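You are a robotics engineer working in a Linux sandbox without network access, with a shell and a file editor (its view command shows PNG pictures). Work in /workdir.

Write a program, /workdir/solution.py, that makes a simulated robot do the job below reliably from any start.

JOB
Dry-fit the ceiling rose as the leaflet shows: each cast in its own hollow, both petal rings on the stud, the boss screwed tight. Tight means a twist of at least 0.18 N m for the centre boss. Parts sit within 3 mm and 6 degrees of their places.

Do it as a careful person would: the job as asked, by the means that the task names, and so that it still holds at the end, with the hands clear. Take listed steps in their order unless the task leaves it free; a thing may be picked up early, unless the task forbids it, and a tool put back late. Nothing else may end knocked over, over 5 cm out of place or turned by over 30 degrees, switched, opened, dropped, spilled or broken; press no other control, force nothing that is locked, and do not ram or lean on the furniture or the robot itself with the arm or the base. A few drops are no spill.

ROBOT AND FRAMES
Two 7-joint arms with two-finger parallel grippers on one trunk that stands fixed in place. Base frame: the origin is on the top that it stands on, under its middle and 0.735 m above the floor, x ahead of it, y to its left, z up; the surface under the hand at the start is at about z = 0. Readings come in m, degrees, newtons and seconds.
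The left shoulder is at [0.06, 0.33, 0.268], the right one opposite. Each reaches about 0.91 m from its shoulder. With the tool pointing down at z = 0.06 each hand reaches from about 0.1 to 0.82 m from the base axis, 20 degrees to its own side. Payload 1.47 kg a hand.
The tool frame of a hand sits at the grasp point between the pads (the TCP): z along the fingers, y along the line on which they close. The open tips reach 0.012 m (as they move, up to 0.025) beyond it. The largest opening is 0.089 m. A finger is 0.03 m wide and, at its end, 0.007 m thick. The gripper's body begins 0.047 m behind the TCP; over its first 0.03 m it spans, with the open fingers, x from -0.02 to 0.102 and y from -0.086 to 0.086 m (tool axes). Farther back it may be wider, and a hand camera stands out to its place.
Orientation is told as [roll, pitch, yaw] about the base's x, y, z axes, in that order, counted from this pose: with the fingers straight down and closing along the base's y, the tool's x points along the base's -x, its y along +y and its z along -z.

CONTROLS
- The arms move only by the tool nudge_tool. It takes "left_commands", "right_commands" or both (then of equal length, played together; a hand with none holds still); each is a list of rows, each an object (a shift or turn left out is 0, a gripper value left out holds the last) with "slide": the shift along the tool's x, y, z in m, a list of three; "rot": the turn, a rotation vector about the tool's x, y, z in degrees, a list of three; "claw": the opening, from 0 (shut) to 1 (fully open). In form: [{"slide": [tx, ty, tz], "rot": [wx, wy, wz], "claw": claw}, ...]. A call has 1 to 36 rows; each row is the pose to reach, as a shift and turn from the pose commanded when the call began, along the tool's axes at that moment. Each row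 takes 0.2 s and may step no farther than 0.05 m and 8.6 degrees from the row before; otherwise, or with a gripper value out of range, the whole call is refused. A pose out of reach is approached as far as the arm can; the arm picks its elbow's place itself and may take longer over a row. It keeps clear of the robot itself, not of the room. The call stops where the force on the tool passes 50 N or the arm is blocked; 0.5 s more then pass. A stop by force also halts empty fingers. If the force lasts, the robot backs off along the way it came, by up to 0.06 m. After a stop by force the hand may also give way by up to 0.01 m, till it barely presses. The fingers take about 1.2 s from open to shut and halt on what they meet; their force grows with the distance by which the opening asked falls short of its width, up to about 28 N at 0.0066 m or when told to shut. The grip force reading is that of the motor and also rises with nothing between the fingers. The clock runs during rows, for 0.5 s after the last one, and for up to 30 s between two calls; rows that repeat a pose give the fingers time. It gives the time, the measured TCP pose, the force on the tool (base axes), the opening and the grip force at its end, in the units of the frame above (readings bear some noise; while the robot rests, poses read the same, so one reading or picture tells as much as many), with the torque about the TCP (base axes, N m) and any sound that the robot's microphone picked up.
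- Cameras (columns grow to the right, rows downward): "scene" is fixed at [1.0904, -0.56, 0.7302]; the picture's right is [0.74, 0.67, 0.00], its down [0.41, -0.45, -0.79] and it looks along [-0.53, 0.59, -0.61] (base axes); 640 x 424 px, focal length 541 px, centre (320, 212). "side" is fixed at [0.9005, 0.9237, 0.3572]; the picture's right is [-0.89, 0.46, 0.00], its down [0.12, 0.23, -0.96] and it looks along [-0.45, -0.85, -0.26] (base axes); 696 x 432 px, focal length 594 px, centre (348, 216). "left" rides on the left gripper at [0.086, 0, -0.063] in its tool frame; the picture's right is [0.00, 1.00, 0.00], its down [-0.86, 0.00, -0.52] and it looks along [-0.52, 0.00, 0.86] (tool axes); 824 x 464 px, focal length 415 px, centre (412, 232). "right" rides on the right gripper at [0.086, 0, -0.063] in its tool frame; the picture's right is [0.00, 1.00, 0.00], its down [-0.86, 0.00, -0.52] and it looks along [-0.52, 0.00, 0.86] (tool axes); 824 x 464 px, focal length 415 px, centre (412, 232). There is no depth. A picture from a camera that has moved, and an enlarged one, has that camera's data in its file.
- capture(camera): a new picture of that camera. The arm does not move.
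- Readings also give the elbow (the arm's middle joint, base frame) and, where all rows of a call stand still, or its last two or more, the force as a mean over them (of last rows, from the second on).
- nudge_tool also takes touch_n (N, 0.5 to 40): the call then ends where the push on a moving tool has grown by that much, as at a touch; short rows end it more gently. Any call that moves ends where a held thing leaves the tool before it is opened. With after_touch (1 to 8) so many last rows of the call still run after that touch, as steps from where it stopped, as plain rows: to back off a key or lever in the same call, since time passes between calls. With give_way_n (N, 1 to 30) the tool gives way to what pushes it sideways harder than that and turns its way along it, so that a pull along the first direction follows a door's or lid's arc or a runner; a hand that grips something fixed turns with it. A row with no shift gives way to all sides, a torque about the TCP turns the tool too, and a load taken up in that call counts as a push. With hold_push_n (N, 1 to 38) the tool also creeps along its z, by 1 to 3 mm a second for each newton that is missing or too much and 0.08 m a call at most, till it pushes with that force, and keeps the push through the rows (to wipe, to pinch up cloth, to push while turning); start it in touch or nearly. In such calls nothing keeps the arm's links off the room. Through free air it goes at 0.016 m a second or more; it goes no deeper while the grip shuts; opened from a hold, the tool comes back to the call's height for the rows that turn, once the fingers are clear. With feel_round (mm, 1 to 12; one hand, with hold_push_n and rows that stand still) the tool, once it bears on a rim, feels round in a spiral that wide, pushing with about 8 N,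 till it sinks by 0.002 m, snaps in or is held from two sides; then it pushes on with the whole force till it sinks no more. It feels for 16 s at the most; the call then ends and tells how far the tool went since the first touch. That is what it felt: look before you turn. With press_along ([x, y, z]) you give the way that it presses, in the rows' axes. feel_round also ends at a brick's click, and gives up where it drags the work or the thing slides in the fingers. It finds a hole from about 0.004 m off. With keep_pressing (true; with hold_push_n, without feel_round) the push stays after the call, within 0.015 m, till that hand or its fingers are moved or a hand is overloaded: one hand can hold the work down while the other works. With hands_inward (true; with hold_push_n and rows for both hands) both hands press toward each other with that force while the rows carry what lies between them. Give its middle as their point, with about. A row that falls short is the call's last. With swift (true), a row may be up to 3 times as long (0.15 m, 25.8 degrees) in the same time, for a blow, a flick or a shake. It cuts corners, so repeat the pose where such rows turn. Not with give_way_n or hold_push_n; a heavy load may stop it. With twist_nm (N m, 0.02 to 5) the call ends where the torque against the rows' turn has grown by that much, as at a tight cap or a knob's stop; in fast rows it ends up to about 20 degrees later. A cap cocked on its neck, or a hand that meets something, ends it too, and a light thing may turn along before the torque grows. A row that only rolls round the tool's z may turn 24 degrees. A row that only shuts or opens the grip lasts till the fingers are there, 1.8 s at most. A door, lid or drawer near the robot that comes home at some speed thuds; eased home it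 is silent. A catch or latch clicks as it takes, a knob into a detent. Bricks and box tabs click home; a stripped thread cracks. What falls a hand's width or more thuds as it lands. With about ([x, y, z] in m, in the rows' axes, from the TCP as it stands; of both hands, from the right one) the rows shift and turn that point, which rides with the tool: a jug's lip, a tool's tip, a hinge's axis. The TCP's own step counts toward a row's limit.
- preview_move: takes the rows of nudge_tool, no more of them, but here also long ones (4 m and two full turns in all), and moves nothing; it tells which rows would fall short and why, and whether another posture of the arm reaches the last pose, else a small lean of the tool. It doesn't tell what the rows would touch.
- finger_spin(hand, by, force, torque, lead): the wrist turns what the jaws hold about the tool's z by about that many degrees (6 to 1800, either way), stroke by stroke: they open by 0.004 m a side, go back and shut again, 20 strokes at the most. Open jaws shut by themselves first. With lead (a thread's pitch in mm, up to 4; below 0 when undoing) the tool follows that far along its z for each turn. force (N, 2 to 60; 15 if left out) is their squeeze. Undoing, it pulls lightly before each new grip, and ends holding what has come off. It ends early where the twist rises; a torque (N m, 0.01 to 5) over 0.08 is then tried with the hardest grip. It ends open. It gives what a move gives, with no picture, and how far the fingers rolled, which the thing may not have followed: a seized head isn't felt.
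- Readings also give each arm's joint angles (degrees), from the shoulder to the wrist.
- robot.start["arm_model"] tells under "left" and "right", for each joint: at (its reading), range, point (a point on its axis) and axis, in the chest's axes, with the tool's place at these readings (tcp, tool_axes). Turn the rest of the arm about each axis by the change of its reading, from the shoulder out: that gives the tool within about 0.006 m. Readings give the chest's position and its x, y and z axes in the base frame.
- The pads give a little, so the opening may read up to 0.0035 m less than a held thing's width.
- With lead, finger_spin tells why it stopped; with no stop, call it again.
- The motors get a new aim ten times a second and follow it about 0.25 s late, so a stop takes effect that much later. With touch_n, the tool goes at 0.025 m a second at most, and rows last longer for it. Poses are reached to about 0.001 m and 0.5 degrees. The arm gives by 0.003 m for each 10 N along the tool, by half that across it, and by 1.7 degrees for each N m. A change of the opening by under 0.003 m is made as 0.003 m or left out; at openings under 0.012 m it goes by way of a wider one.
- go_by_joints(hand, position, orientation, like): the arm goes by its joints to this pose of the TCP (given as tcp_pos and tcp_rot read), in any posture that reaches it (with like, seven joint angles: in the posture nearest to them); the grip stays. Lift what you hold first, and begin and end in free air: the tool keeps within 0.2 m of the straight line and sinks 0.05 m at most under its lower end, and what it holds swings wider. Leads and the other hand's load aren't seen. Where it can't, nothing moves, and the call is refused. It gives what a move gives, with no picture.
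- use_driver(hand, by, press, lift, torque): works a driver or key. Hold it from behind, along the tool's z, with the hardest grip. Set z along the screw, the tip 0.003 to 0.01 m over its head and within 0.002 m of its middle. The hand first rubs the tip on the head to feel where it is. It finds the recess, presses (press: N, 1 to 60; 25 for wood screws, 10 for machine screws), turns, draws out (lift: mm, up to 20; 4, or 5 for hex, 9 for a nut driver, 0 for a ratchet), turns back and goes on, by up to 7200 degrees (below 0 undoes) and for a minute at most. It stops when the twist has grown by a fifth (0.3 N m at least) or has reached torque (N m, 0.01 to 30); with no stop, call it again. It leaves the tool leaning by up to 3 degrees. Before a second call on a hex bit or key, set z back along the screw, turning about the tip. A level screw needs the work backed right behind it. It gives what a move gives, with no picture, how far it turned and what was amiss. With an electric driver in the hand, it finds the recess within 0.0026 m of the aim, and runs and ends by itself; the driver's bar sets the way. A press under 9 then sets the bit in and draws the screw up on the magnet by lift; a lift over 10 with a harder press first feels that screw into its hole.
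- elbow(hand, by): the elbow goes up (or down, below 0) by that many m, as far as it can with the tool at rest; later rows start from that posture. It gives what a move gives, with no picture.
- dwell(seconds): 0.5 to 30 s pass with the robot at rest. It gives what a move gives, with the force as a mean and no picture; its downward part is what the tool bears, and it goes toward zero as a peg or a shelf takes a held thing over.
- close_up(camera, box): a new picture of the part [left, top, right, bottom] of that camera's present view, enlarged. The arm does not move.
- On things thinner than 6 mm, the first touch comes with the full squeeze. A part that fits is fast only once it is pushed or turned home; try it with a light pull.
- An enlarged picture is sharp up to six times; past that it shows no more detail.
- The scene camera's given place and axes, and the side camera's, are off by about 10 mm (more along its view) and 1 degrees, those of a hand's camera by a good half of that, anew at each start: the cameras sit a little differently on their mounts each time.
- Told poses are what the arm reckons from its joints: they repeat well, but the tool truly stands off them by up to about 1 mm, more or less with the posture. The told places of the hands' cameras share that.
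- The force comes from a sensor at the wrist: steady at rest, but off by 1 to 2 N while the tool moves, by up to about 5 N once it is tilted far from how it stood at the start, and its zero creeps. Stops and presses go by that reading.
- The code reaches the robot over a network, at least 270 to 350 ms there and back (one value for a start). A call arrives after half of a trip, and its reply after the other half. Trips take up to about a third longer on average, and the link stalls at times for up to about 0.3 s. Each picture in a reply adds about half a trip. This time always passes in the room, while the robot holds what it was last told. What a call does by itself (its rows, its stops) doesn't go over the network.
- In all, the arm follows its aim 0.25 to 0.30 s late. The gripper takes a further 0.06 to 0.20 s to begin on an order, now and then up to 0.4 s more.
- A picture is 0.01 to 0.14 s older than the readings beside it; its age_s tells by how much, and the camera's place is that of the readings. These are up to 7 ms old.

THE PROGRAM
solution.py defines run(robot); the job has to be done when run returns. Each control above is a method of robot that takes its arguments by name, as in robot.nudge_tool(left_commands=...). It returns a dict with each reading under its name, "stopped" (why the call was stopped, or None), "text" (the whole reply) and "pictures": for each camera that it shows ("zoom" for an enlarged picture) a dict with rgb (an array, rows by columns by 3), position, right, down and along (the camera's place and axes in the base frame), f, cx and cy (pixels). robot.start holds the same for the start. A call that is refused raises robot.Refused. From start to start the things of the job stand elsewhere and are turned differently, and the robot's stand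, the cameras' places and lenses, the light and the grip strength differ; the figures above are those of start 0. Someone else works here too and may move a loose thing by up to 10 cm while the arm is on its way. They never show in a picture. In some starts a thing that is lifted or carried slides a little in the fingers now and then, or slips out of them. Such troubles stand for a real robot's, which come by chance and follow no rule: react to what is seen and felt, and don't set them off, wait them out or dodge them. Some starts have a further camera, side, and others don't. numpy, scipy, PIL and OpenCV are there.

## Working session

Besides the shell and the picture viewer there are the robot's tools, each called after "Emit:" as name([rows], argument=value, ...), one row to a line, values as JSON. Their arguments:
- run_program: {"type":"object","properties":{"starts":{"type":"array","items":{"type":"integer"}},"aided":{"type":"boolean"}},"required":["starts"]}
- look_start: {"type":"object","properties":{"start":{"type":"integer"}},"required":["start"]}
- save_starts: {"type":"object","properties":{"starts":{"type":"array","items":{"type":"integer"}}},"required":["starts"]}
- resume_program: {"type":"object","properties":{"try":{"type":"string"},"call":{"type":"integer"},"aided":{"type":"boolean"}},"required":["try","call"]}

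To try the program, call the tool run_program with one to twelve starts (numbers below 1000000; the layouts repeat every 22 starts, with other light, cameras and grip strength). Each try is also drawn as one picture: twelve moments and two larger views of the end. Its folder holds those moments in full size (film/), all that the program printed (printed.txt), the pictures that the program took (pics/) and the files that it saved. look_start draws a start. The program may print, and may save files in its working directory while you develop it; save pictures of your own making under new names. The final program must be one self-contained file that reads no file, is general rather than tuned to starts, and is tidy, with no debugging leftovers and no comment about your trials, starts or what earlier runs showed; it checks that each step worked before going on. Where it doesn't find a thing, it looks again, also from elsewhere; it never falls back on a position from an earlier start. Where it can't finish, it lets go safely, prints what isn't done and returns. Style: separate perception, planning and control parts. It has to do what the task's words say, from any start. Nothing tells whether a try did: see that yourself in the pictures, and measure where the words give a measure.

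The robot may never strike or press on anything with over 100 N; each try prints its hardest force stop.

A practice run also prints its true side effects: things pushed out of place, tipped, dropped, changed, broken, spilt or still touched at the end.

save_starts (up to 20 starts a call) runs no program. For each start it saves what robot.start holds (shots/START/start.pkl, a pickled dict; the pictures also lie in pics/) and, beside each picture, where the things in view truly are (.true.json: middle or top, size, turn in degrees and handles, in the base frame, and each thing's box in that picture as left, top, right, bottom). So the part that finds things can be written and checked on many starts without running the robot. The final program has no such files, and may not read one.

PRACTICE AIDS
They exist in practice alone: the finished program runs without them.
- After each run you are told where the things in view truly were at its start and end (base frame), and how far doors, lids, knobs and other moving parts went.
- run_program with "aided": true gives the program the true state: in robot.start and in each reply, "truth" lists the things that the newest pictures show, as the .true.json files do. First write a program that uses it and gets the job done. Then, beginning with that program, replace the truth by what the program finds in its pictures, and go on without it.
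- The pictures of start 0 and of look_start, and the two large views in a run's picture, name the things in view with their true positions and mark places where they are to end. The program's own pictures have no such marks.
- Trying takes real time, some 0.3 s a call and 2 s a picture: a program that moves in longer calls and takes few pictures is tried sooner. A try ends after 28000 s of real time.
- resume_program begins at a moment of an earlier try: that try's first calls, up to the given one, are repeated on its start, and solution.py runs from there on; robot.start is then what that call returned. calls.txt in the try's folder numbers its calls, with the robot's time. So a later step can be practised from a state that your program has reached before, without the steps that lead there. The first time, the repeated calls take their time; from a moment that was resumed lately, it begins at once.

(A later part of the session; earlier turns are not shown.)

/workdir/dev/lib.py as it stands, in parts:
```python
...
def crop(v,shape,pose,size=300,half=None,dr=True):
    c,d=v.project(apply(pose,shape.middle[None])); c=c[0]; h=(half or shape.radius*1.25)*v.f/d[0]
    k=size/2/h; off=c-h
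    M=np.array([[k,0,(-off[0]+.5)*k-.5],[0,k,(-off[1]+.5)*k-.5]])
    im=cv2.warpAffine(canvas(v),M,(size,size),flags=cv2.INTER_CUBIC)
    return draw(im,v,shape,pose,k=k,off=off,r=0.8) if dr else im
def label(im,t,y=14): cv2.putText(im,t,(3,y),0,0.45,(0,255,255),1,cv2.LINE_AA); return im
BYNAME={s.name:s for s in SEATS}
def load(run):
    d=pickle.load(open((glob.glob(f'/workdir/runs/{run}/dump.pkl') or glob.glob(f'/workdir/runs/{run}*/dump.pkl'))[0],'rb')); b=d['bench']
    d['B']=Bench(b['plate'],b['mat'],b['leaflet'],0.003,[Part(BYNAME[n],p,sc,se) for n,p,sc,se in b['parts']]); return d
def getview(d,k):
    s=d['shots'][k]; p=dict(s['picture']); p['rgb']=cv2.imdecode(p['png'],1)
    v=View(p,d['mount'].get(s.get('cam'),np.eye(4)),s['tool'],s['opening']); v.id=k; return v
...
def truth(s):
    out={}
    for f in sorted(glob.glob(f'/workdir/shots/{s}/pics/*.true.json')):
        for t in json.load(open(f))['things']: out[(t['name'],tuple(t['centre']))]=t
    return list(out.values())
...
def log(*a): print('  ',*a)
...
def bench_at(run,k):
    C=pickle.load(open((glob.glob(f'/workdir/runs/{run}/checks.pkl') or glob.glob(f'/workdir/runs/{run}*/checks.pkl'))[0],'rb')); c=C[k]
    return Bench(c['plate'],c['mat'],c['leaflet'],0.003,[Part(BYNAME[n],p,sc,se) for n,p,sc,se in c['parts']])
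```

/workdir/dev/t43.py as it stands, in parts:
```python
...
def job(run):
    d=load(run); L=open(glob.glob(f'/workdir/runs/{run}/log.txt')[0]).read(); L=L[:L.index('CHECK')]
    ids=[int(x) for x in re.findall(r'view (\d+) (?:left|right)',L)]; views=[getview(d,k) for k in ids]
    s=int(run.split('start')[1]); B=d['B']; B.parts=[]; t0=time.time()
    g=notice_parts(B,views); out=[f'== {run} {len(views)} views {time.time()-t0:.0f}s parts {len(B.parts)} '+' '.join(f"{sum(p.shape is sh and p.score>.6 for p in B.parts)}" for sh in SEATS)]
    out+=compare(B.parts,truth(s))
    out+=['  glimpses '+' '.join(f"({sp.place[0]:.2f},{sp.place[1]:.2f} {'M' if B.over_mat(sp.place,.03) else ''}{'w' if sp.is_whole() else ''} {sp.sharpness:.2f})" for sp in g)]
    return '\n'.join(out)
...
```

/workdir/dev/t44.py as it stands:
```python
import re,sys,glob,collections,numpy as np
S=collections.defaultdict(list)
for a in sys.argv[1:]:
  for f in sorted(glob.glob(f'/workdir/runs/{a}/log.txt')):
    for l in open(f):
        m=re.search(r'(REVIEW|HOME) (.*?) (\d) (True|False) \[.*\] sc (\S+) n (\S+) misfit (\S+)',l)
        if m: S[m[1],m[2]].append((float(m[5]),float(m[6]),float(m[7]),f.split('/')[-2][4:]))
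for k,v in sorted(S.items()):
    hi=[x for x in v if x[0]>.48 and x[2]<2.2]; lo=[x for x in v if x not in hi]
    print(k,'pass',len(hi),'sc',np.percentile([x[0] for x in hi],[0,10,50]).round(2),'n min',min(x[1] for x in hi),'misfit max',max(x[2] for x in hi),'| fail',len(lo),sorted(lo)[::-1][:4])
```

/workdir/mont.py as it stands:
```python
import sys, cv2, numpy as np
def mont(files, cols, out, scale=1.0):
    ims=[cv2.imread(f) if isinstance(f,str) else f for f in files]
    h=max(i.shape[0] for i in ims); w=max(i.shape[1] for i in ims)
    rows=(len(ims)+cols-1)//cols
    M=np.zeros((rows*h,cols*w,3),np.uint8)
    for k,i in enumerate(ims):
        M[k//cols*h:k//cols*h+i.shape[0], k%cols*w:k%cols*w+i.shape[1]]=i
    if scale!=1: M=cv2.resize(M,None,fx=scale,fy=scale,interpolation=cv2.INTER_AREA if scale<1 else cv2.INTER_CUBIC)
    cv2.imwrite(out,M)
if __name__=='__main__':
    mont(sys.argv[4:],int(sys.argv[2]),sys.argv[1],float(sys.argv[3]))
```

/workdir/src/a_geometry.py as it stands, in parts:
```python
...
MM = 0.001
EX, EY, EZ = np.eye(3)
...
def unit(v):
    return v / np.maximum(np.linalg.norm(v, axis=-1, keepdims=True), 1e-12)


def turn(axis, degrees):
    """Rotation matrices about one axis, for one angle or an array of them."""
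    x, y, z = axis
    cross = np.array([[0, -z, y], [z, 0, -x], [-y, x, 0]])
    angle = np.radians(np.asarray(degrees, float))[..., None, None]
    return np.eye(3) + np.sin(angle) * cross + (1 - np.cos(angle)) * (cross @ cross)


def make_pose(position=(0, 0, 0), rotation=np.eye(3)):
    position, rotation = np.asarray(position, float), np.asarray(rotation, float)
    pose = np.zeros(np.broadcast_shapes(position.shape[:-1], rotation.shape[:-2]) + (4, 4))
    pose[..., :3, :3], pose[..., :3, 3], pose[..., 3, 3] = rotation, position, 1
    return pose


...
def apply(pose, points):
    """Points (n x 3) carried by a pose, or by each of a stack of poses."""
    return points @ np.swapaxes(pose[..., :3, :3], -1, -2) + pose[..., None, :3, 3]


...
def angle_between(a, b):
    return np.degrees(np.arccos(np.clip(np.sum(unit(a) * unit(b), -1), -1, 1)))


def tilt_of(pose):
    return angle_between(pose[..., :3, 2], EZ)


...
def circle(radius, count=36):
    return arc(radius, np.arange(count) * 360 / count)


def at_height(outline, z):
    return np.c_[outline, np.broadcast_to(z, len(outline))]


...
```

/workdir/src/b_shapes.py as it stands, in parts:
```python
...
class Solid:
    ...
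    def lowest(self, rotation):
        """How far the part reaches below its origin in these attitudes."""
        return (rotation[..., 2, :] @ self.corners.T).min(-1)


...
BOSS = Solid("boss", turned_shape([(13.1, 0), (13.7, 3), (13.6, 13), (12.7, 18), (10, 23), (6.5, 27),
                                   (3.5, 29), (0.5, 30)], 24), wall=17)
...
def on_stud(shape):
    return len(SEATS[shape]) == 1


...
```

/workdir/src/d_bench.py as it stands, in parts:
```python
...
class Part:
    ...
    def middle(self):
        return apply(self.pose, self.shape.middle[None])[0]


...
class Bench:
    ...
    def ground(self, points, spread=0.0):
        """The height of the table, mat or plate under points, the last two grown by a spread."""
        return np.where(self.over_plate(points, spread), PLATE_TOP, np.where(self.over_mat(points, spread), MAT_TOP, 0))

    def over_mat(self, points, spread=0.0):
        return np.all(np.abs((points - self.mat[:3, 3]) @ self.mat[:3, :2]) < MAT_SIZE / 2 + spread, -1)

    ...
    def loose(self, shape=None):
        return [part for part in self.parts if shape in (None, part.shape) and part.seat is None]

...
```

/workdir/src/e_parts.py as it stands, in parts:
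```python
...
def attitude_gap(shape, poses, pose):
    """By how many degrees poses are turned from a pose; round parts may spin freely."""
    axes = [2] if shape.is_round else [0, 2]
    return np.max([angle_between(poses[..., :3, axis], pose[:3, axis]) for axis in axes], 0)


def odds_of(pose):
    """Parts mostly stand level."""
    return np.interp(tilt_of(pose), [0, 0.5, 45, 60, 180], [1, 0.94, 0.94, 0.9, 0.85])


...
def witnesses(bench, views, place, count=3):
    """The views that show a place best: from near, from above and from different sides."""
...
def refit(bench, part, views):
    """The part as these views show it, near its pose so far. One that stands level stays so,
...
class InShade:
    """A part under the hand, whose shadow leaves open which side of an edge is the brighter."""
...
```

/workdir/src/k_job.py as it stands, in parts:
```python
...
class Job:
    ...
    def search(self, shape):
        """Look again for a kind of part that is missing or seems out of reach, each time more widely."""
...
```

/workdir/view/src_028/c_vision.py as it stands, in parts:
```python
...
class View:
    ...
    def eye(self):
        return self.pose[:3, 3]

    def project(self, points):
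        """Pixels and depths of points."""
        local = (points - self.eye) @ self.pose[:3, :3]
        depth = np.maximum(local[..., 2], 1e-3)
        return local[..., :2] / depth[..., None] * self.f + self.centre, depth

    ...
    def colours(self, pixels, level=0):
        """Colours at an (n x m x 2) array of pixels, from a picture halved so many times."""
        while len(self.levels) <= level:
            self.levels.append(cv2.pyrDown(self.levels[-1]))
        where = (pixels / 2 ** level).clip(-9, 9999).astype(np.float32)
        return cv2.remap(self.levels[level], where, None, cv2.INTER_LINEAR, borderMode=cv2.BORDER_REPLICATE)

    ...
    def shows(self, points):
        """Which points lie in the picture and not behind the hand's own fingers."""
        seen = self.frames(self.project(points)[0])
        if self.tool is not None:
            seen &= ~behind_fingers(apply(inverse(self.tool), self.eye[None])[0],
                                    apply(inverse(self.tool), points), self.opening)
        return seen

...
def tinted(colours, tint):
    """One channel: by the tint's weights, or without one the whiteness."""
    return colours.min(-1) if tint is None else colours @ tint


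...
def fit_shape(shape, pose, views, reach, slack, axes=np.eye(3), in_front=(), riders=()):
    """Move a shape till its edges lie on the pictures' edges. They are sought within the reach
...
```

```bash
cd /workdir && for s in 20 21; do echo == $s; ./lg 029_start$s 'REVIEW\|plate fit' 200 | grep -B7 -A3 "HITCH.*\(missed\|not seen\|boss\)"; done
```

```text
== 20
[ 542] CHECK 367
[ 543] PLAN boss [ 0.2259 -0.1926  0.015 ] tilt 0 sc 0.53 left tilts 0 0 seat 0 open 0.043
[ 548] SEEN [-0.0012  0.0002  0.    ] tilt 0.0 sc 0.33
[ 551] PLAN boss [ 0.2236 -0.1928  0.0146] tilt 85 sc 0.57 left tilts 16 60 seat None open 0.043
[ 554] SEEN [ 0.0005 -0.0048  0.0005] tilt 83.1 sc 0.72
[ 557] PLAN boss [ 0.2241 -0.1975  0.015 ] tilt 83 sc 0.72 left tilts 15 60 seat None open 0.043
[ 561] BETWEEN [ 1.  -0.6  0.2 -0.   0.3 -1.4] sc 0.56 arrival [ 0.0004 -0.0003 -0.0005]
[ 563] HITCH the fingers missed the boss
[ 569] CHECK 385
[ 571] PLAN boss [ 0.2103 -0.1401  0.013 ] tilt 102 sc 0.69 left tilts 30 15 seat None open 0.035
[ 577] SEEN [ 0.0007 -0.0011  0.    ] tilt 104.0 sc 0.72
--
[ 588] SEEN [-0.0014  0.0001  0.    ] tilt 103.3 sc 0.85
[ 589] PLAN boss [ 0.2097 -0.14    0.0131] tilt 103 sc 0.85 left tilts 13 15 seat None open 0.043
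[ 593] SEEN [ 0.0003 -0.0006  0.    ] tilt 100.0 sc 0.47
[ 594] PLAN boss [ 0.2119 -0.1399  0.015 ] tilt 0 sc 0.61 left tilts 0 0 seat 0 open 0.043
[ 595] SEEN [-0.0008 -0.0008  0.    ] tilt 0.0 sc 0.67
[ 595] PLAN boss [ 0.2111 -0.1407  0.015 ] tilt 0 sc 0.67 left tilts 0 0 seat 0 open 0.043
[ 598] BETWEEN [ 0.5  0.3  0.  -0.1 -0.   1.1] sc 0.43 arrival [ 0.0006 -0.0008  0.0001]
[ 598] HITCH the boss was not between the fingers
[ 605] CHECK 407
[ 605] PLAN boss [ 0.2112 -0.1401  0.015 ] tilt 0 sc 0.60 left tilts 0 0 seat 0 open 0.043
[ 609] SEEN [0.0039 0.0025 0.    ] tilt 0.0 sc 0.47
== 21
[ 198] PLAN slim leaf [0.5004 0.3023 0.0192] tilt 0 sc 0.82 left tilts 0 0 seat 1 open 0.037
[ 200]       TRUE in tool slim leaf cast [-10.7   0.   22.3] yaw 179.6 tilt 0
[ 200] BETWEEN [ 0.  -0.  -0.3 -0.1 -1.3  0.3] sc 0.76 arrival [ 0.0002 -0.0001 -0.    ]
[ 206]       TRUE in tool slim leaf cast [-11.   -0.9  21.6] yaw 178.9 tilt 0
[ 206] HOVER plate [-0.4  0.2  0.4 -0.  -0.1  0. ] held [ 0.2 -1.3 -0.  -0.1 -0.4  0.4] 0.70
[ 210] DOWN short -0.1 lateral [0.1195 0.1123]
[ 212] HOME slim leaf 1 False [-0.2 -1.1  0.  -0.   0.   3.2] sc 0.71 n 62 misfit 2.5
[ 212] HITCH the slim leaf is not seen in its seat
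[ 220] CHECK 144
[ 220] PLAN slim leaf [0.6003 0.303  0.0192] tilt 0 sc 0.86 left tilts 0 0 seat 0 open 0.037
[ 223] SEEN [ 0.0005 -0.0005  0.    ] tilt 0.0 sc 0.75
```

```bash
cd /workdir && sed -i "s/    print(k,'pass'/    hi=hi or [(0,0,0,'')]\n    print(k,'pass'/" dev/t44.py && python dev/t44.py '029*' | grep REVIEW; grep -h "REVIEW" runs/029*/log.txt | awk '{ if ($NF>1.6) print }' | awk '$(NF-4)>0.4' | cut -c1-150 | head -20; ./lg 029_start20 'plate fit\|REVIEW' | sed -n '/CHECK 367/,$p' | head -70
```

```text
('REVIEW', 'beaded border') pass 105 sc [0.64 0.76 0.86] n min 393.0 misfit max 2.1 | fail 19 [(0.27, 168.0, 3.8, 'start14'), (0.25, 159.0, 4.3, 'start6'), (0.19, 128.0, 5.3, 'start20'), (0.19, 122.0, 2.4, 'start14')]
('REVIEW', 'boss') pass 1 sc [0. 0. 0.] n min 0 misfit max 0 | fail 6 [(0.23, 24.0, 1.4, 'start19'), (0.21, 20.0, 1.3, 'start21'), (0.18, 19.0, 1.6, 'start6'), (0.15, 20.0, 1.6, 'start14')]
('REVIEW', 'broad leaf') pass 178 sc [0.71 0.76 0.85] n min 158.0 misfit max 2.1 | fail 18 [(0.1, 45.0, 2.8, 'start6'), (0.09, 45.0, 2.9, 'start6'), (0.08, 46.0, 2.1, 'start20'), (0.08, 42.0, 2.5, 'start21')]
('REVIEW', 'flower') pass 130 sc [0.6  0.69 0.79] n min 37.0 misfit max 1.8 | fail 18 [(0.27, 24.0, 3.7, 'start14'), (0.26, 22.0, 3.5, 'start14'), (0.21, 30.0, 2.4, 'start6'), (0.15, 30.0, 0.9, 'start20')]
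('REVIEW', 'large petal ring') pass 6 sc [0.73 0.74 0.82] n min 254.0 misfit max 0.9 | fail 6 [(0.1, 38.0, 3.0, 'start20'), (0.1, 36.0, 2.6, 'start6'), (0.08, 32.0, 1.7, 'start21'), (0.08, 32.0, 1.0, 'start11')]
('REVIEW', 'slim leaf') pass 154 sc [0.71 0.78 0.85] n min 99.0 misfit max 1.3 | fail 18 [(0.15, 40.0, 4.8, 'start19'), (0.13, 36.0, 3.1, 'start6'), (0.12, 37.0, 2.8, 'start19'), (0.12, 25.0, 2.2, 'start6')]
('REVIEW', 'small petal ring') pass 6 sc [0.51 0.54 0.61] n min 106.0 misfit max 0.9 | fail 6 [(0.28, 56.0, 0.4, 'start14'), (0.26, 50.0, 1.2, 'start11'), (0.25, 53.0, 1.1, 'start6'), (0.24, 47.0, 0.5, 'start20')]
[ 224] EXTRA REVIEW 5
[ 359] EXTRA REVIEW 9
[ 485] EXTRA REVIEW 13
[ 615] EXTRA REVIEW 16
[ 622] REVIEW flower 3 True [ 1.6  0.7  0.1 -0.   0.   0. ] sc 0.77 n 67 misfit 1.7
[ 652] EXTRA REVIEW 17
[ 660] REVIEW flower 3 True [ 1.6  0.8 -0.1 -0.1  0.  -0.1] sc 0.69 n 79 misfit 1.8
[ 692] EXTRA REVIEW 18
[ 209] EXTRA REVIEW 5
[ 291] EXTRA REVIEW 9
[ 382] EXTRA REVIEW 13
[ 453] EXTRA REVIEW 16
[ 487] EXTRA REVIEW 17
[ 524] EXTRA REVIEW 18
[ 223] EXTRA REVIEW 5
[ 368] EXTRA REVIEW 9
[ 458] EXTRA REVIEW 13
[ 592] EXTRA REVIEW 16
[ 641] EXTRA REVIEW 17
[ 703] EXTRA REVIEW 18
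[ 542] CHECK 367
[ 543] PLAN boss [ 0.2259 -0.1926  0.015 ] tilt 0 sc 0.53 left tilts 0 0 seat 0 open 0.043
[ 548] SEEN [-0.0012  0.0002  0.    ] tilt 0.0 sc 0.33
[ 551] PLAN boss [ 0.2236 -0.1928  0.0146] tilt 85 sc 0.57 left tilts 16 60 seat None open 0.043
[ 554] SEEN [ 0.0005 -0.0048  0.0005] tilt 83.1 sc 0.72
[ 557] PLAN boss [ 0.2241 -0.1975  0.015 ] tilt 83 sc 0.72 left tilts 15 60 seat None open 0.043
[ 561] BETWEEN [ 1.  -0.6  0.2 -0.   0.3 -1.4] sc 0.56 arrival [ 0.0004 -0.0003 -0.0005]
[ 563] HITCH the fingers missed the boss
[ 569] CHECK 385
[ 571] PLAN boss [ 0.2103 -0.1401  0.013 ] tilt 102 sc 0.69 left tilts 30 15 seat None open 0.035
[ 577] SEEN [ 0.0007 -0.0011  0.    ] tilt 104.0 sc 0.72
[ 578] PLAN boss [ 0.211  -0.1412  0.013 ] tilt 104 sc 0.72 left tilts 31 45 seat None open 0.035
[ 584] SEEN [ 0.0001  0.0011 -0.    ] tilt 106.1 sc 0.73
[ 586] PLAN boss [ 0.2111 -0.1401  0.013 ] tilt 106 sc 0.73 left tilts 19 30 seat None open 0.043
[ 588] SEEN [-0.0014  0.0001  0.    ] tilt 103.3 sc 0.85
[ 589] PLAN boss [ 0.2097 -0.14    0.0131] tilt 103 sc 0.85 left tilts 13 15 seat None open 0.043
[ 593] SEEN [ 0.0003 -0.0006  0.    ] tilt 100.0 sc 0.47
[ 594] PLAN boss [ 0.2119 -0.1399  0.015 ] tilt 0 sc 0.61 left tilts 0 0 seat 0 open 0.043
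[ 595] SEEN [-0.0008 -0.0008  0.    ] tilt 0.0 sc 0.67
[ 595] PLAN boss [ 0.2111 -0.1407  0.015 ] tilt 0 sc 0.67 left tilts 0 0 seat 0 open 0.043
[ 598] BETWEEN [ 0.5  0.3  0.  -0.1 -0.   1.1] sc 0.43 arrival [ 0.0006 -0.0008  0.0001]
[ 598] HITCH the boss was not between the fingers
[ 605] CHECK 407
[ 605] PLAN boss [ 0.2112 -0.1401  0.015 ] tilt 0 sc 0.60 left tilts 0 0 seat 0 open 0.043
[ 609] SEEN [0.0039 0.0025 0.    ] tilt 0.0 sc 0.47
[ 618] PLAN boss [ 0.2101 -0.1404  0.013 ] tilt 101 sc 0.66 left tilts 34 45 seat None open 0.035
[ 623] SEEN [0.0007 0.0008 0.    ] tilt 105.3 sc 0.76
[ 624] PLAN boss [ 0.2108 -0.1395  0.013 ] tilt 105 sc 0.76 left tilts 30 45 seat None open 0.035
[ 627] BETWEEN [ 2.3 -0.7  0.   0.   0.5 -0.6] sc 0.76 arrival [-0.0002 -0.0004  0.0001]
[ 643] CHECK 434
[ 647] PLAN boss [ 0.3118 -0.1829  0.0241] tilt 82 sc 0.66 left tilts 8 60 seat None open 0.043
[ 651] SEEN [-0.0024 -0.0006 -0.0001] tilt 83.4 sc 0.80
[ 654] PLAN boss [ 0.3094 -0.1835  0.0239] tilt 83 sc 0.80 left tilts 9 60 seat None open 0.043
[ 657] BETWEEN [ 0.8 -0.5 -0.1  0.  -0.2  1.5] sc 0.66 arrival [ 0.0002 -0.0005  0.0002]
[ 678] CHECK 452
[ 679] PLAN boss [ 0.3301 -0.108   0.024 ] tilt 0 sc 0.68 right tilts 0 0 seat 0 open 0.043
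[ 685] SEEN [0.0004 0.0012 0.    ] tilt 0.0 sc 0.55
[ 686] PLAN boss [ 0.3305 -0.1067  0.024 ] tilt 0 sc 0.55 right tilts 0 0 seat 0 open 0.043
[ 689] BETWEEN [-0.2 -0.2 -0.   0.1 -0.2 -0. ] sc 0.66 arrival [ 0.     -0.0001 -0.    ]
[ 696] HOVER plate [-0.4  0.1  0.4  0.1 -0.1  0.1] held [-0.1  1.2  0.  -0.2 -0.1 -0. ] 0.66
[ 702] DOWN short -0.3 lateral [-0.4226  0.216 ]
[ 706] HOME boss 0 False [-0.   1.1  0.   0.   0.  -0.7] sc 0.61 n 30 misfit 1.1
[ 706] CHECK 467
[ 726] SPIN 150.0 None
[ 742] SPIN 150.0 None
[ 759] SPIN 150.0 None
[ 774] SPIN 150.0 None
[ 790] SPIN 150.0 None
[ 809] SPIN 150.0 None
[ 827] SPIN 150.0 None
[ 844] SPIN 150.0 None
[ 860] SPIN 150.0 None
[ 882] SPIN 84.0 the twist at the wrist rose to the torque asked for
[ 884] HOME boss 0 True [ 0.2  0.5  0.1 -0.  -0.   1.6] sc 0.65 n 32 misfit 0.6
[ 884] CHECK 505
```

```bash
cd /workdir && for s in 21 6; do ./lg 029_start$s 'plate fit\|REVIEW' | grep -A3 "PLAN large\|PLAN small" | grep "PLAN\|SEEN\|BETW"; grep -A12 -m1 SURVEY runs/029_start$s/log.txt | grep "view\|SURVEY" | cut -c1-60; done; cat > dev/t45.py <<'E'
exec(open('/workdir/dev/lib.py').read())
for run in ('029_start21','029_start6'):
    C=pickle.load(open(f'/workdir/runs/{run}/checks.pkl','rb')); B=bench_at(run,min(C))
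    print([(p.shape.name,p.middle.round(3).tolist(),round(tilt_of(p.pose)),round(p.score,2)) for p in B.parts if p.score<.62 or on_stud(p.shape)])
E
python dev/t45.py
```

```text
[ 567] PLAN large petal ring [0.3851 0.1756 0.0155] tilt 0 sc 0.81 right tilts 0 0 seat 0 open 0.074
[ 570] SEEN [-0.0001  0.0002  0.    ] tilt 0.0 sc 0.84
[ 572] PLAN large petal ring [0.3849 0.1758 0.0155] tilt 0 sc 0.84 right tilts 0 0 seat 0 open 0.074
[ 575] BETWEEN [ 0.4 -0.1 -0.3 -0.  -0.2 -0.3] sc 0.93 arrival [0.0004 0.0002 0.0002]
[ 603] PLAN small petal ring [0.3852 0.2606 0.0155] tilt 0 sc 0.73 right tilts 0 0 seat 0 open 0.056
[ 607] SEEN [-0.0003  0.      0.    ] tilt 0.0 sc 0.80
[ 608] PLAN small petal ring [0.3849 0.2606 0.0155] tilt 0 sc 0.80 right tilts 0 0 seat 0 open 0.056
[ 611] BETWEEN [ 0.3  0.  -0.   0.  -0.6 -0. ] sc 0.88 arrival [ 0.0003 -0.0001 -0.    ]
[  93] SURVEY 18 20 [([0.38, 0.18], np.float32(0.37)), ([0.3
[ 100]    #46 view 20 right
[ 102]    #48 view 21 right
[ 102] SURVEY 18 20 [([0.92, 0.21], np.float32(0.23)), ([0.1
[ 106]    #52 view 22 left
[ 108]    #54 view 23 left
[ 109] SURVEY 18 22 [([0.11, -0.35], np.float32(0.18)), ([0.
[ 700] PLAN large petal ring [ 0.2911 -0.0998  0.0155] tilt 0 sc 0.84 right tilts 0 0 seat 0 open 0.074
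[ 704] SEEN [0.     0.0003 0.    ] tilt 0.0 sc 0.88
[ 706] PLAN large petal ring [ 0.2911 -0.0995  0.0155] tilt 0 sc 0.88 right tilts 0 0 seat 0 open 0.074
[ 709] BETWEEN [ 0.1 -0.4 -0.4 -0.1 -0.4  0.5] sc 0.93 arrival [ 0.0003  0.0002 -0.0009]
[ 739] PLAN small petal ring [ 0.2308 -0.0396  0.0155] tilt 0 sc 0.81 right tilts 0 0 seat 0 open 0.056
[ 742] SEEN [ 0.0003 -0.0004  0.    ] tilt 0.0 sc 0.88
[ 744] PLAN small petal ring [ 0.2311 -0.04    0.0155] tilt 0 sc 0.88 right tilts 0 0 seat 0 open 0.056
[ 747] BETWEEN [-0.4  0.4 -0.2 -0.1 -0.5 -0. ] sc 0.91 arrival [-0.0006  0.0003 -0.0006]
[  95] SURVEY 18 20 [([0.29, -0.1], np.float32(0.37)), ([0.2
[ 102]    #49 view 22 right
[ 104]    #51 view 23 right
[ 107] SURVEY 18 20 [([0.45, -0.06], np.float32(0.24)), ([0.
[ 109]    #53 view 24 right
[ 111]    #55 view 25 right
[ 111] SURVEY 18 20 [([0.32, -0.1], np.float32(0.24)), ([0.5
[ 112]    #57 view 26 right
[('small petal ring', [0.385, 0.261, 0.016], 0, np.float64(0.73)), ('boss', [0.367, 0.314, 0.024], 0, np.float64(0.83)), ('large petal ring', [0.139, 0.218, 0.029], 87, np.float64(0.56)), ('large petal ring', [0.385, 0.176, 0.016], 0, np.float64(0.81)), ('slim leaf', [0.808, 0.386, 0.01], 0, np.float64(0.41)), ('flower', [0.757, 0.436, 0.015], 90, np.float64(0.43))]
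[('small petal ring', [0.231, -0.04, 0.016], 0, np.float64(0.81)), ('boss', [0.242, -0.136, 0.024], 0, np.float64(0.76)), ('large petal ring', [0.002, 0.041, 0.029], 91, np.float64(0.51)), ('large petal ring', [0.291, -0.1, 0.016], 0, np.float64(0.84))]
```

```bash
cd /workdir && cat > dev/t46.py <<'E'
exec(open('/workdir/dev/lib.py').read())
import re
ims=[]
for run in sorted(glob.glob('/workdir/runs/029*')):
    run=run.split('/')[-1]; d=load(run); C=pickle.load(open(f'/workdir/runs/{run}/checks.pkl','rb')); B=bench_at(run,min(C)); T=truth(int(run.split('start')[1]))
    L=open(f'/workdir/runs/{run}/log.txt').read(); L=L[:L.index('CHECK')]
    views=[getview(d,int(x)) for x in re.findall(r'view (\d+) (?:left|right)',L)]
    for p in B.parts:
        if not B.over_mat(p.middle,.05) and min(np.linalg.norm(p.middle-t['centre']) for t in T)>.02:
            vs=[v for v in views if v.shows(p.middle[None])[0]]
            print(run,p.shape.name,p.middle,p.score,len(vs),len(witnesses(B,views,p.middle)))
            vs.sort(key=lambda v:np.linalg.norm(v.eye-p.middle))
            for v in vs[:2]: ims.append(label(crop(v,p.shape,p.pose,200,half=.07),f'{run[9:]} {p.shape.name[:5]} v{v.id}'))
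while len(ims)%6: ims.append(ims[0]*0)
cv2.imwrite('view/t46.png',np.vstack([np.hstack(ims[k:k+6]) for k in range(0,len(ims),6)]))
E
python dev/t46.py
```

```text
029_start11 slim leaf [ 0.9612 -0.0357  0.0114] 0.4654886895959002 2 2
029_start20 slim leaf [0.2763 0.3827 0.0264] 0.4107237116868444 1 1
029_start21 large petal ring [0.1392 0.2182 0.0293] 0.5610113509658538 4 1
029_start21 slim leaf [0.8078 0.3865 0.0102] 0.4092381836371956 4 3
029_start21 flower [0.7565 0.436  0.0149] 0.43290048564976824 2 2
029_start6 large petal ring [0.0024 0.0411 0.0288] 0.5129552017780316 2 2
```

View /workdir/view/t46.png

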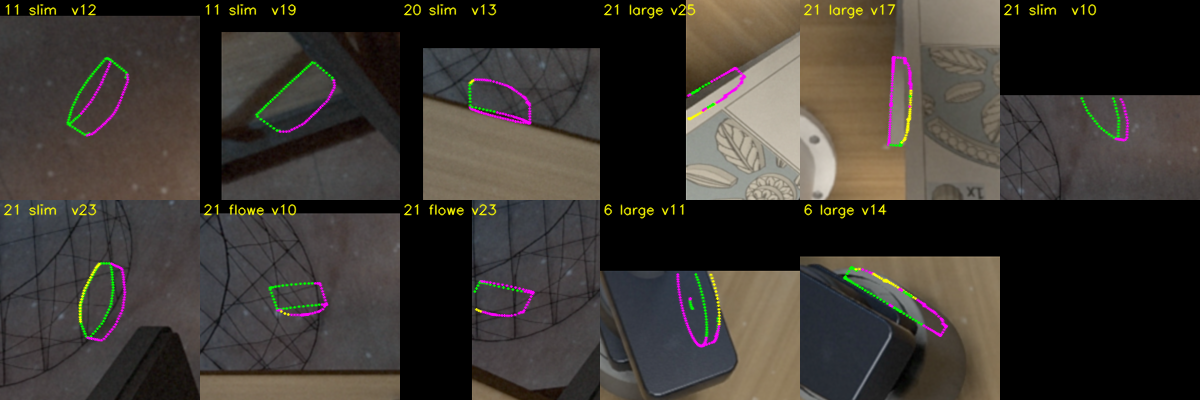

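```bash
cd /workdir && sed -n '/CHECK 367/,/CHECK 385/p' runs/029_start20/log.txt | cut -c1-200 | tail -22; cat > dev/t47.py <<'E'
exec(open('/workdir/dev/lib.py').read())
run=sys.argv[1]; d=load(run); name=sys.argv[2]; lo=int(sys.argv[3]) if len(sys.argv)>3 else 0; hi=int(sys.argv[4]) if len(sys.argv)>4 else 9999
ims=[]
for k,n,pose,plate in d['marks']:
    if name in n and lo<=k<=hi:
        v=getview(d,k); ims.append(label(crop(v,BYNAME[n],pose,210,half=BYNAME[n].radius*1.6),f'v{k} t{tilt_of(pose):.0f}'))
while len(ims)%6: ims.append(ims[0]*0)
cv2.imwrite('view/t47.png',np.vstack([np.hstack(ims[k:k+6]) for k in range(0,len(ims),6)]))
E
python dev/t47.py 029_start20 boss
```

```text
[ 547]    #371 go_by l 1.6s [71, 23, 0, 108, 0, 48, 102] [0.2358, -0.1881, 0.0994] op 0.0437 0.0 F [0.1, -0.2, -0.4] dq [-0.  0.  0.] err [ 0.4 -1.   0.1] 
[ 548]    #372 view 118 left
[ 548] SEEN [-0.0012  0.0002  0.    ] tilt 0.0 sc 0.33
[ 551] PLAN boss [ 0.2236 -0.1928  0.0146] tilt 85 sc 0.57 left tilts 16 60 seat None open 0.043
[ 554]    #373 go_by l 7.2s [63, 20, 3, 116, 21, 41, -13] [0.2432, -0.1817, 0.1006] op 0.0437 0.0 F [0.1, -0.2, -0.3] dq [-3.  0.  3.] err [-0.1 -0.5  0.1] 
[ 554]    #374 view 119 left
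[ 554] SEEN [ 0.0005 -0.0048  0.0005] tilt 83.1 sc 0.72
[ 557] PLAN boss [ 0.2241 -0.1975  0.015 ] tilt 83 sc 0.72 left tilts 15 60 seat None open 0.043
[ 560]    #375 nudge l 7.4s [66, 29, 4, 115, 22, 30, -16] [0.2302, -0.2, 0.0334] op 0.0437 0.1 F [0.3, -0.1, 0.0] {'left_commands': (5, [0.0041, 0.0024, 0.0703], None), 'touch_n': 5} 
[ 560]    #376 view 120 left
[ 561] BETWEEN [ 1.  -0.6  0.2 -0.   0.3 -1.4] sc 0.56 arrival [ 0.0004 -0.0003 -0.0005]
[ 561]    #377 nudge l 2.2s [66, 29, 4, 115, 22, 30, -16] [0.23, -0.1999, 0.0335] op 0.0 22.7 F [0.2, -0.4, -0.3] {'left_commands': (2, 0, 0)} stopped in row 2 (left hand): the held thing left the too
[ 562]    #378 nudge l 1.7s [66, 29, 4, 115, 22, 30, -16] [0.23, -0.2, 0.0336] op 0.0433 0.1 F [0.2, -0.4, -0.3] {'left_commands': (1, 0, np.float64(0.48928974069898534))} 
[ 563]    #379 nudge l 1.7s [64, 19, 3, 116, 20, 38, -14] [0.2413, -0.1853, 0.1012] op 0.0433 0.1 F [0.5, -0.4, 0.1] {'left_commands': (4, [-0.0, 0.0, -0.07], None)} 
[ 563] HITCH the fingers missed the boss
[ 564]    #380 nudge l 1.9s [64, 20, 3, 116, 20, 38, -14] [0.241, -0.1855, 0.1011] op 0.0889 0.0 F [0.4, -0.1, -0.3] {'left_commands': (1, 0, 1.0)} 
[ 565]    #381 go_by l 2.2s [64, 0, 4, 135, 42, 24, -67] [0.2317, -0.1569, 0.1813] op 0.0889 0.1 F [0.6, -0.5, -0.1] dq [-4.  0.  4.] err [ 0.5  0.3 -0.3] 
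[ 565]    #382 view 121 left
[ 567]    #383 go_by l 2.6s [58, -12, 5, 108, 22, 59, -44] [0.2312, -0.1577, 0.4216] op 0.0889 0.1 F [0.0, -0.5, -0.3] dq [-0. -0.  0.] err [ 0.1 -0.3 -0.2] 
[ 568]    #384 go_by l 2.9s [70, 24, -1, 94, 1, 62, 49] [0.2689, -0.2144, 0.1793] op 0.0889 0.1 F [0.1, -0.1, -0.3] dq [ 1.  0. -1.] err [-0.4 -0.4 -0.3] 
[ 569]    #385 view 122 left
[ 569] CHECK 385
```

View /workdir/view/t47.png

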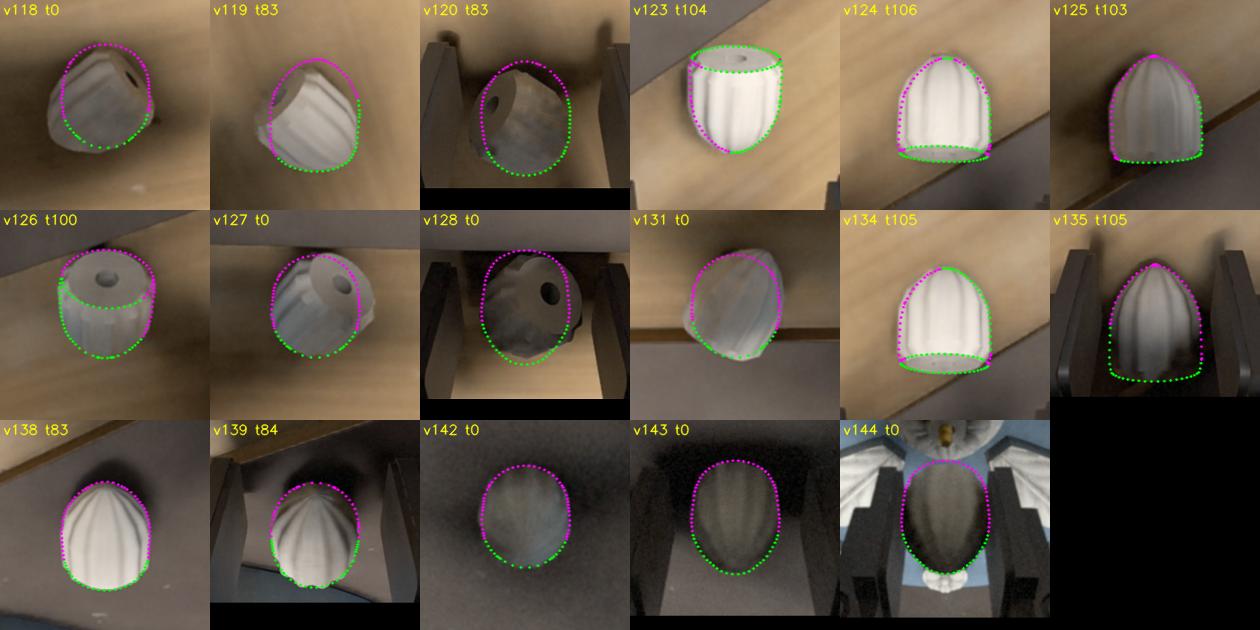

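```bash
cd /workdir && cat > dev/t48.py <<'E'
exec(open('/workdir/dev/lib.py').read())
def attitudes(B,p):
    g=B.ground(p.middle); R=np.vstack([np.eye(3)[None],turn(EZ,np.arange(0,360,30))@turn(EX,90)])
    P=make_pose(rotation=R); P[:,:2,3]=p.middle[:2]-(R@BOSS.middle)[:,:2]; P[:,2,3]=g-BOSS.lowest(R); return P
ims=[]
for run in sys.argv[1:]:
    d=load(run); B=d['B']; B.parts=[]; L=open(f'/workdir/runs/{run}/log.txt').read().split('\n')
    import re
    seen=[int(re.search(r'view (\d+)',L[k-1-('TRUE' in L[k-1])])[1]) for k,l in enumerate(L) if 'SEEN' in l]
    for k,n,pose,plate in d['marks']:
        if n!='boss' or k not in seen: continue
        v=getview(d,k); p=Part(BOSS,pose); res=[]
        for P in attitudes(B,p):
            up=tilt_of(P)<1
            f=fit_shape(InShade(BOSS),P,[v],4*MM,(5,5,.1,.1,.1,10) if up else (5,5,1,8,8,10))
            g=fit_shape(BOSS,P,[v],4*MM,(5,5,.1,.1,.1,10) if up else (5,5,1,8,8,10))
            res.append((f.score,f.pose,g.score,g.pose))
        out=[]
        for a in (0,2):
            res.sort(key=lambda r:-r[a]); b=res[0]; s=next(r for r in res if attitude_gap(BOSS,r[a+1],b[a+1])>35); out.append((b[a],s[a],b[a+1]))
        ims.append(label(label(crop(v,BOSS,out[0][2],150,half=.028),f'{run[-2:]} v{k} t{tilt_of(out[0][2]):.0f} d{attitude_gap(BOSS,out[0][2],out[1][2]):.0f}'),'%.2f %.2f|%.2f %.2f'%(*out[0][:2],*out[1][:2]),145))
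while len(ims)%9: ims.append(ims[0]*0)
cv2.imwrite('view/t48.png',np.vstack([np.hstack(ims[k:k+9]) for k in range(0,len(ims),9)]))
E
python dev/t48.py 029_start20 026_start13 026_start16 023_start2 029_start6 029_start11 029_start14 029_start19 029_start21 026_start1 026_start3 026_start4 026_start5 026_start9 026_start10 026_start12 026_start15 026_start17
```

```text
(no output)
```

View /workdir/view/t48.png

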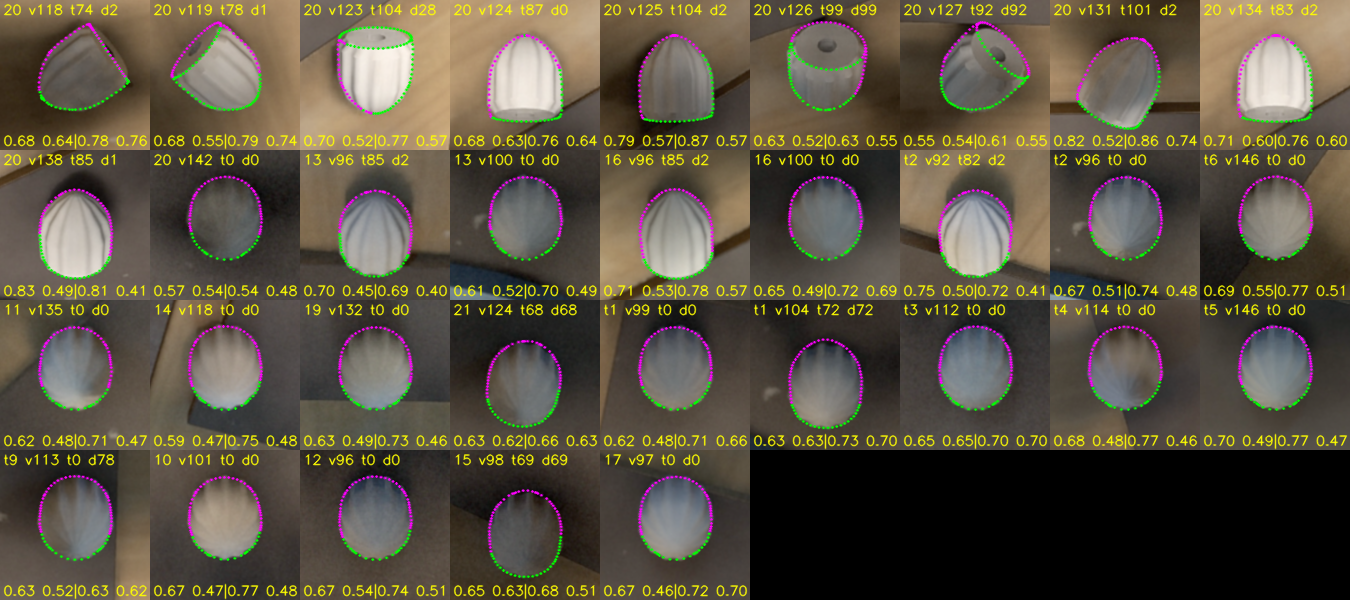

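```bash
cd /workdir && cat > dev/t49.py <<'E'
exec(open('/workdir/dev/lib.py').read())
import re
def attitudes(B,p):
    g=B.ground(p.middle); R=np.vstack([np.eye(3)[None],turn(EZ,np.arange(0,360,30))@turn(EX,90)])
    P=make_pose(rotation=R); P[:,:2,3]=p.middle[:2]-(R@BOSS.middle)[:,:2]; P[:,2,3]=g-BOSS.lowest(R); return P
ims=[]
def test(B,p,views,name):
    B.parts=[]; res=[refit(B,Part(BOSS,P),views) for P in attitudes(B,p)]
    res.sort(key=lambda r:-r.score*odds_of(r.pose)); b=res[0]; s=next(r for r in res if attitude_gap(BOSS,r.pose,b.pose)>35)
    ang=max(angle_between(v.eye-p.middle,w.eye-p.middle) for v in views for w in views)
    for v in views[:2]: ims.append(label(label(crop(v,BOSS,b.pose,130,half=.028),f'{name} v{v.id} t{tilt_of(b.pose):.0f}'),'%.2f %.2f a%.0f'%(b.score,s.score,ang),125))
for run in sys.argv[1:]:
    d=load(run); C=pickle.load(open(f'/workdir/runs/{run}/checks.pkl','rb')); B=bench_at(run,min(C))
    L=open(f'/workdir/runs/{run}/log.txt').read(); L=L[:L.index('CHECK')]
    views=[getview(d,int(x)) for x in re.findall(r'view (\d+) (?:left|right)',L)]
    p=max(B.loose(BOSS),key=lambda p:p.score); test(B,p,witnesses(B,views,p.middle),run[-2:])
    if run=='029_start20':
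        for k,ids in ((385,(121,122)),(407,(129,130)),(407,(132,133)),(434,(136,137)),(452,(140,141))):
            B=bench_at(run,k); test(B,B.loose(BOSS)[0],[getview(d,i) for i in ids],'20')
while len(ims)%10: ims.append(ims[0]*0)
cv2.imwrite('view/t48.png',np.vstack([np.hstack(ims[k:k+10]) for k in range(0,len(ims),10)]))
E
python dev/t49.py 029_start20 026_start13 026_start16 023_start2 029_start6 029_start11 029_start14 029_start19 029_start21 026_start1 026_start3 026_start4 026_start5 026_start9 026_start10 026_start12 026_start15 026_start17
```

```text
(no output)
```

View /workdir/view/t48.png

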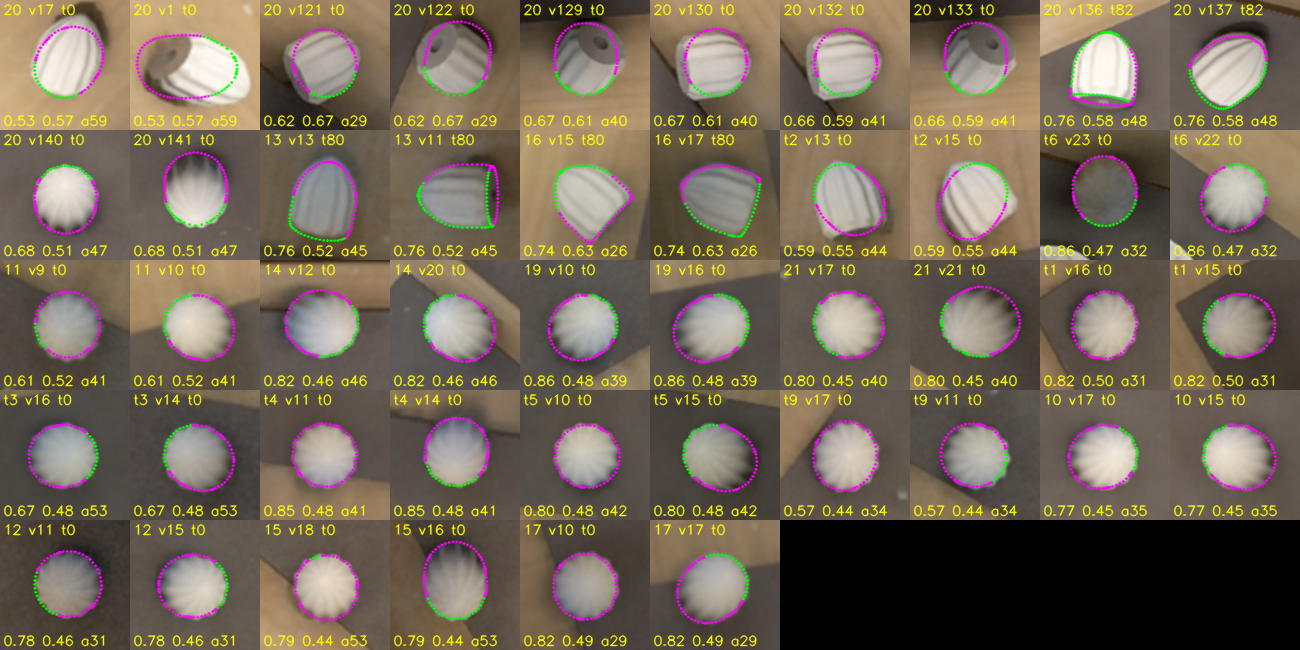

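```bash
cd /workdir && cat > dev/t50.py <<'E'
exec(open('/workdir/dev/lib.py').read())
import re
PROFILE=np.array([(13.1, 0), (13.7, 3), (13.6, 13), (12.7, 18), (10, 23), (6.5, 27),(3.5, 29), (0.5, 30)])
def attitudes(B,p):
    g=B.ground(p.middle); R=np.vstack([np.eye(3)[None],turn(EZ,np.arange(0,360,30))@turn(EX,90)])
    P=make_pose(rotation=R); P[:,:2,3]=p.middle[:2]-(R@BOSS.middle)[:,:2]; P[:,2,3]=g-BOSS.lowest(R); return P
zs=np.array([2,4,6,8,10,12,14,16,18,19.8,21.5,23.2,24.8,26.3]); G=np.array([at_height(circle(np.interp(z,PROFILE[:,1],PROFILE[:,0]),48),z) for z in zs])*MM
def flutes(pose,views):
    P=apply(pose,G); N=unit(np.cross(np.roll(P,-1,1)-np.roll(P,1,1),np.gradient(P,axis=0))); a=b=0
    for v in views:
        w=np.log(tinted(v.colours(v.project(P)[0]),None)+12); face=((np.sum(N*unit(v.eye-P),-1)>0.5)&v.shows(P))[1:-1]
        a+=np.sum(np.abs(np.roll(w,1,1)+np.roll(w,-1,1)-2*w)[1:-1]*face); b+=np.sum(np.abs(np.diff(w,2,axis=0))*face)
    return a/(a+b+1e-9)
ims=[]
def test(B,p,views,name):
    B.parts=[]; res=[]
    for P in attitudes(B,p):
        f=fit_shape(InShade(BOSS),P,views,4*MM,(5,5,.1,.1,.1,10) if tilt_of(P)<1 else (5,5,1,8,8,10)); q=flutes(f.pose,views); res.append((f.score*q,f.score,q,f.pose))
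    res.sort(key=lambda r:-r[0]); b=res[0]; s=next(r for r in res if attitude_gap(BOSS,r[3],b[3])>35)
    for v in views[:1]: ims.append(label(label(label(crop(v,BOSS,b[3],130,half=.028),f'{name} v{v.id} n{len(views)} t{tilt_of(b[3]):.0f}'),'%.2f %.2f'%b[1:3],110),'%.2f %.2f t%.0f'%(*s[1:3],tilt_of(s[3])),125))
for run in sys.argv[1:]:
    d=load(run); C=pickle.load(open(f'/workdir/runs/{run}/checks.pkl','rb')); B=bench_at(run,min(C))
    A=open(f'/workdir/runs/{run}/log.txt').read(); L=A[:A.index('CHECK')]
    views=[getview(d,int(x)) for x in re.findall(r'view (\d+) (?:left|right)',L)]
    p=max(B.loose(BOSS),key=lambda p:p.score); test(B,p,witnesses(B,views,p.middle),run[-2:])
    if run=='029_start20':
        for k,ids in ((385,(121,122)),(407,(129,130)),(407,(132,133)),(434,(136,137)),(452,(140,141))):
            B=bench_at(run,k); test(B,B.loose(BOSS)[0],[getview(d,i) for i in ids],'20')
    L=A.split('\n'); seen=[int(re.search(r'view (\d+)',L[k-1-('TRUE' in L[k-1])])[1]) for k,l in enumerate(L) if 'SEEN' in l]
    for k,n,pose,plate in d['marks']:
        if n=='boss' and k in seen: test(B,Part(BOSS,pose),[getview(d,k)],run[-2:])
while len(ims)%10: ims.append(ims[0]*0)
cv2.imwrite('view/t48.png',np.vstack([np.hstack(ims[k:k+10]) for k in range(0,len(ims),10)]))
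E
python dev/t50.py 029_start20 026_start13 026_start16 023_start2 029_start6 029_start11 029_start14 029_start19 029_start21 026_start1 026_start3 026_start4 026_start5 026_start9 026_start10 026_start12 026_start15 026_start17
```

```text
(no output)
```

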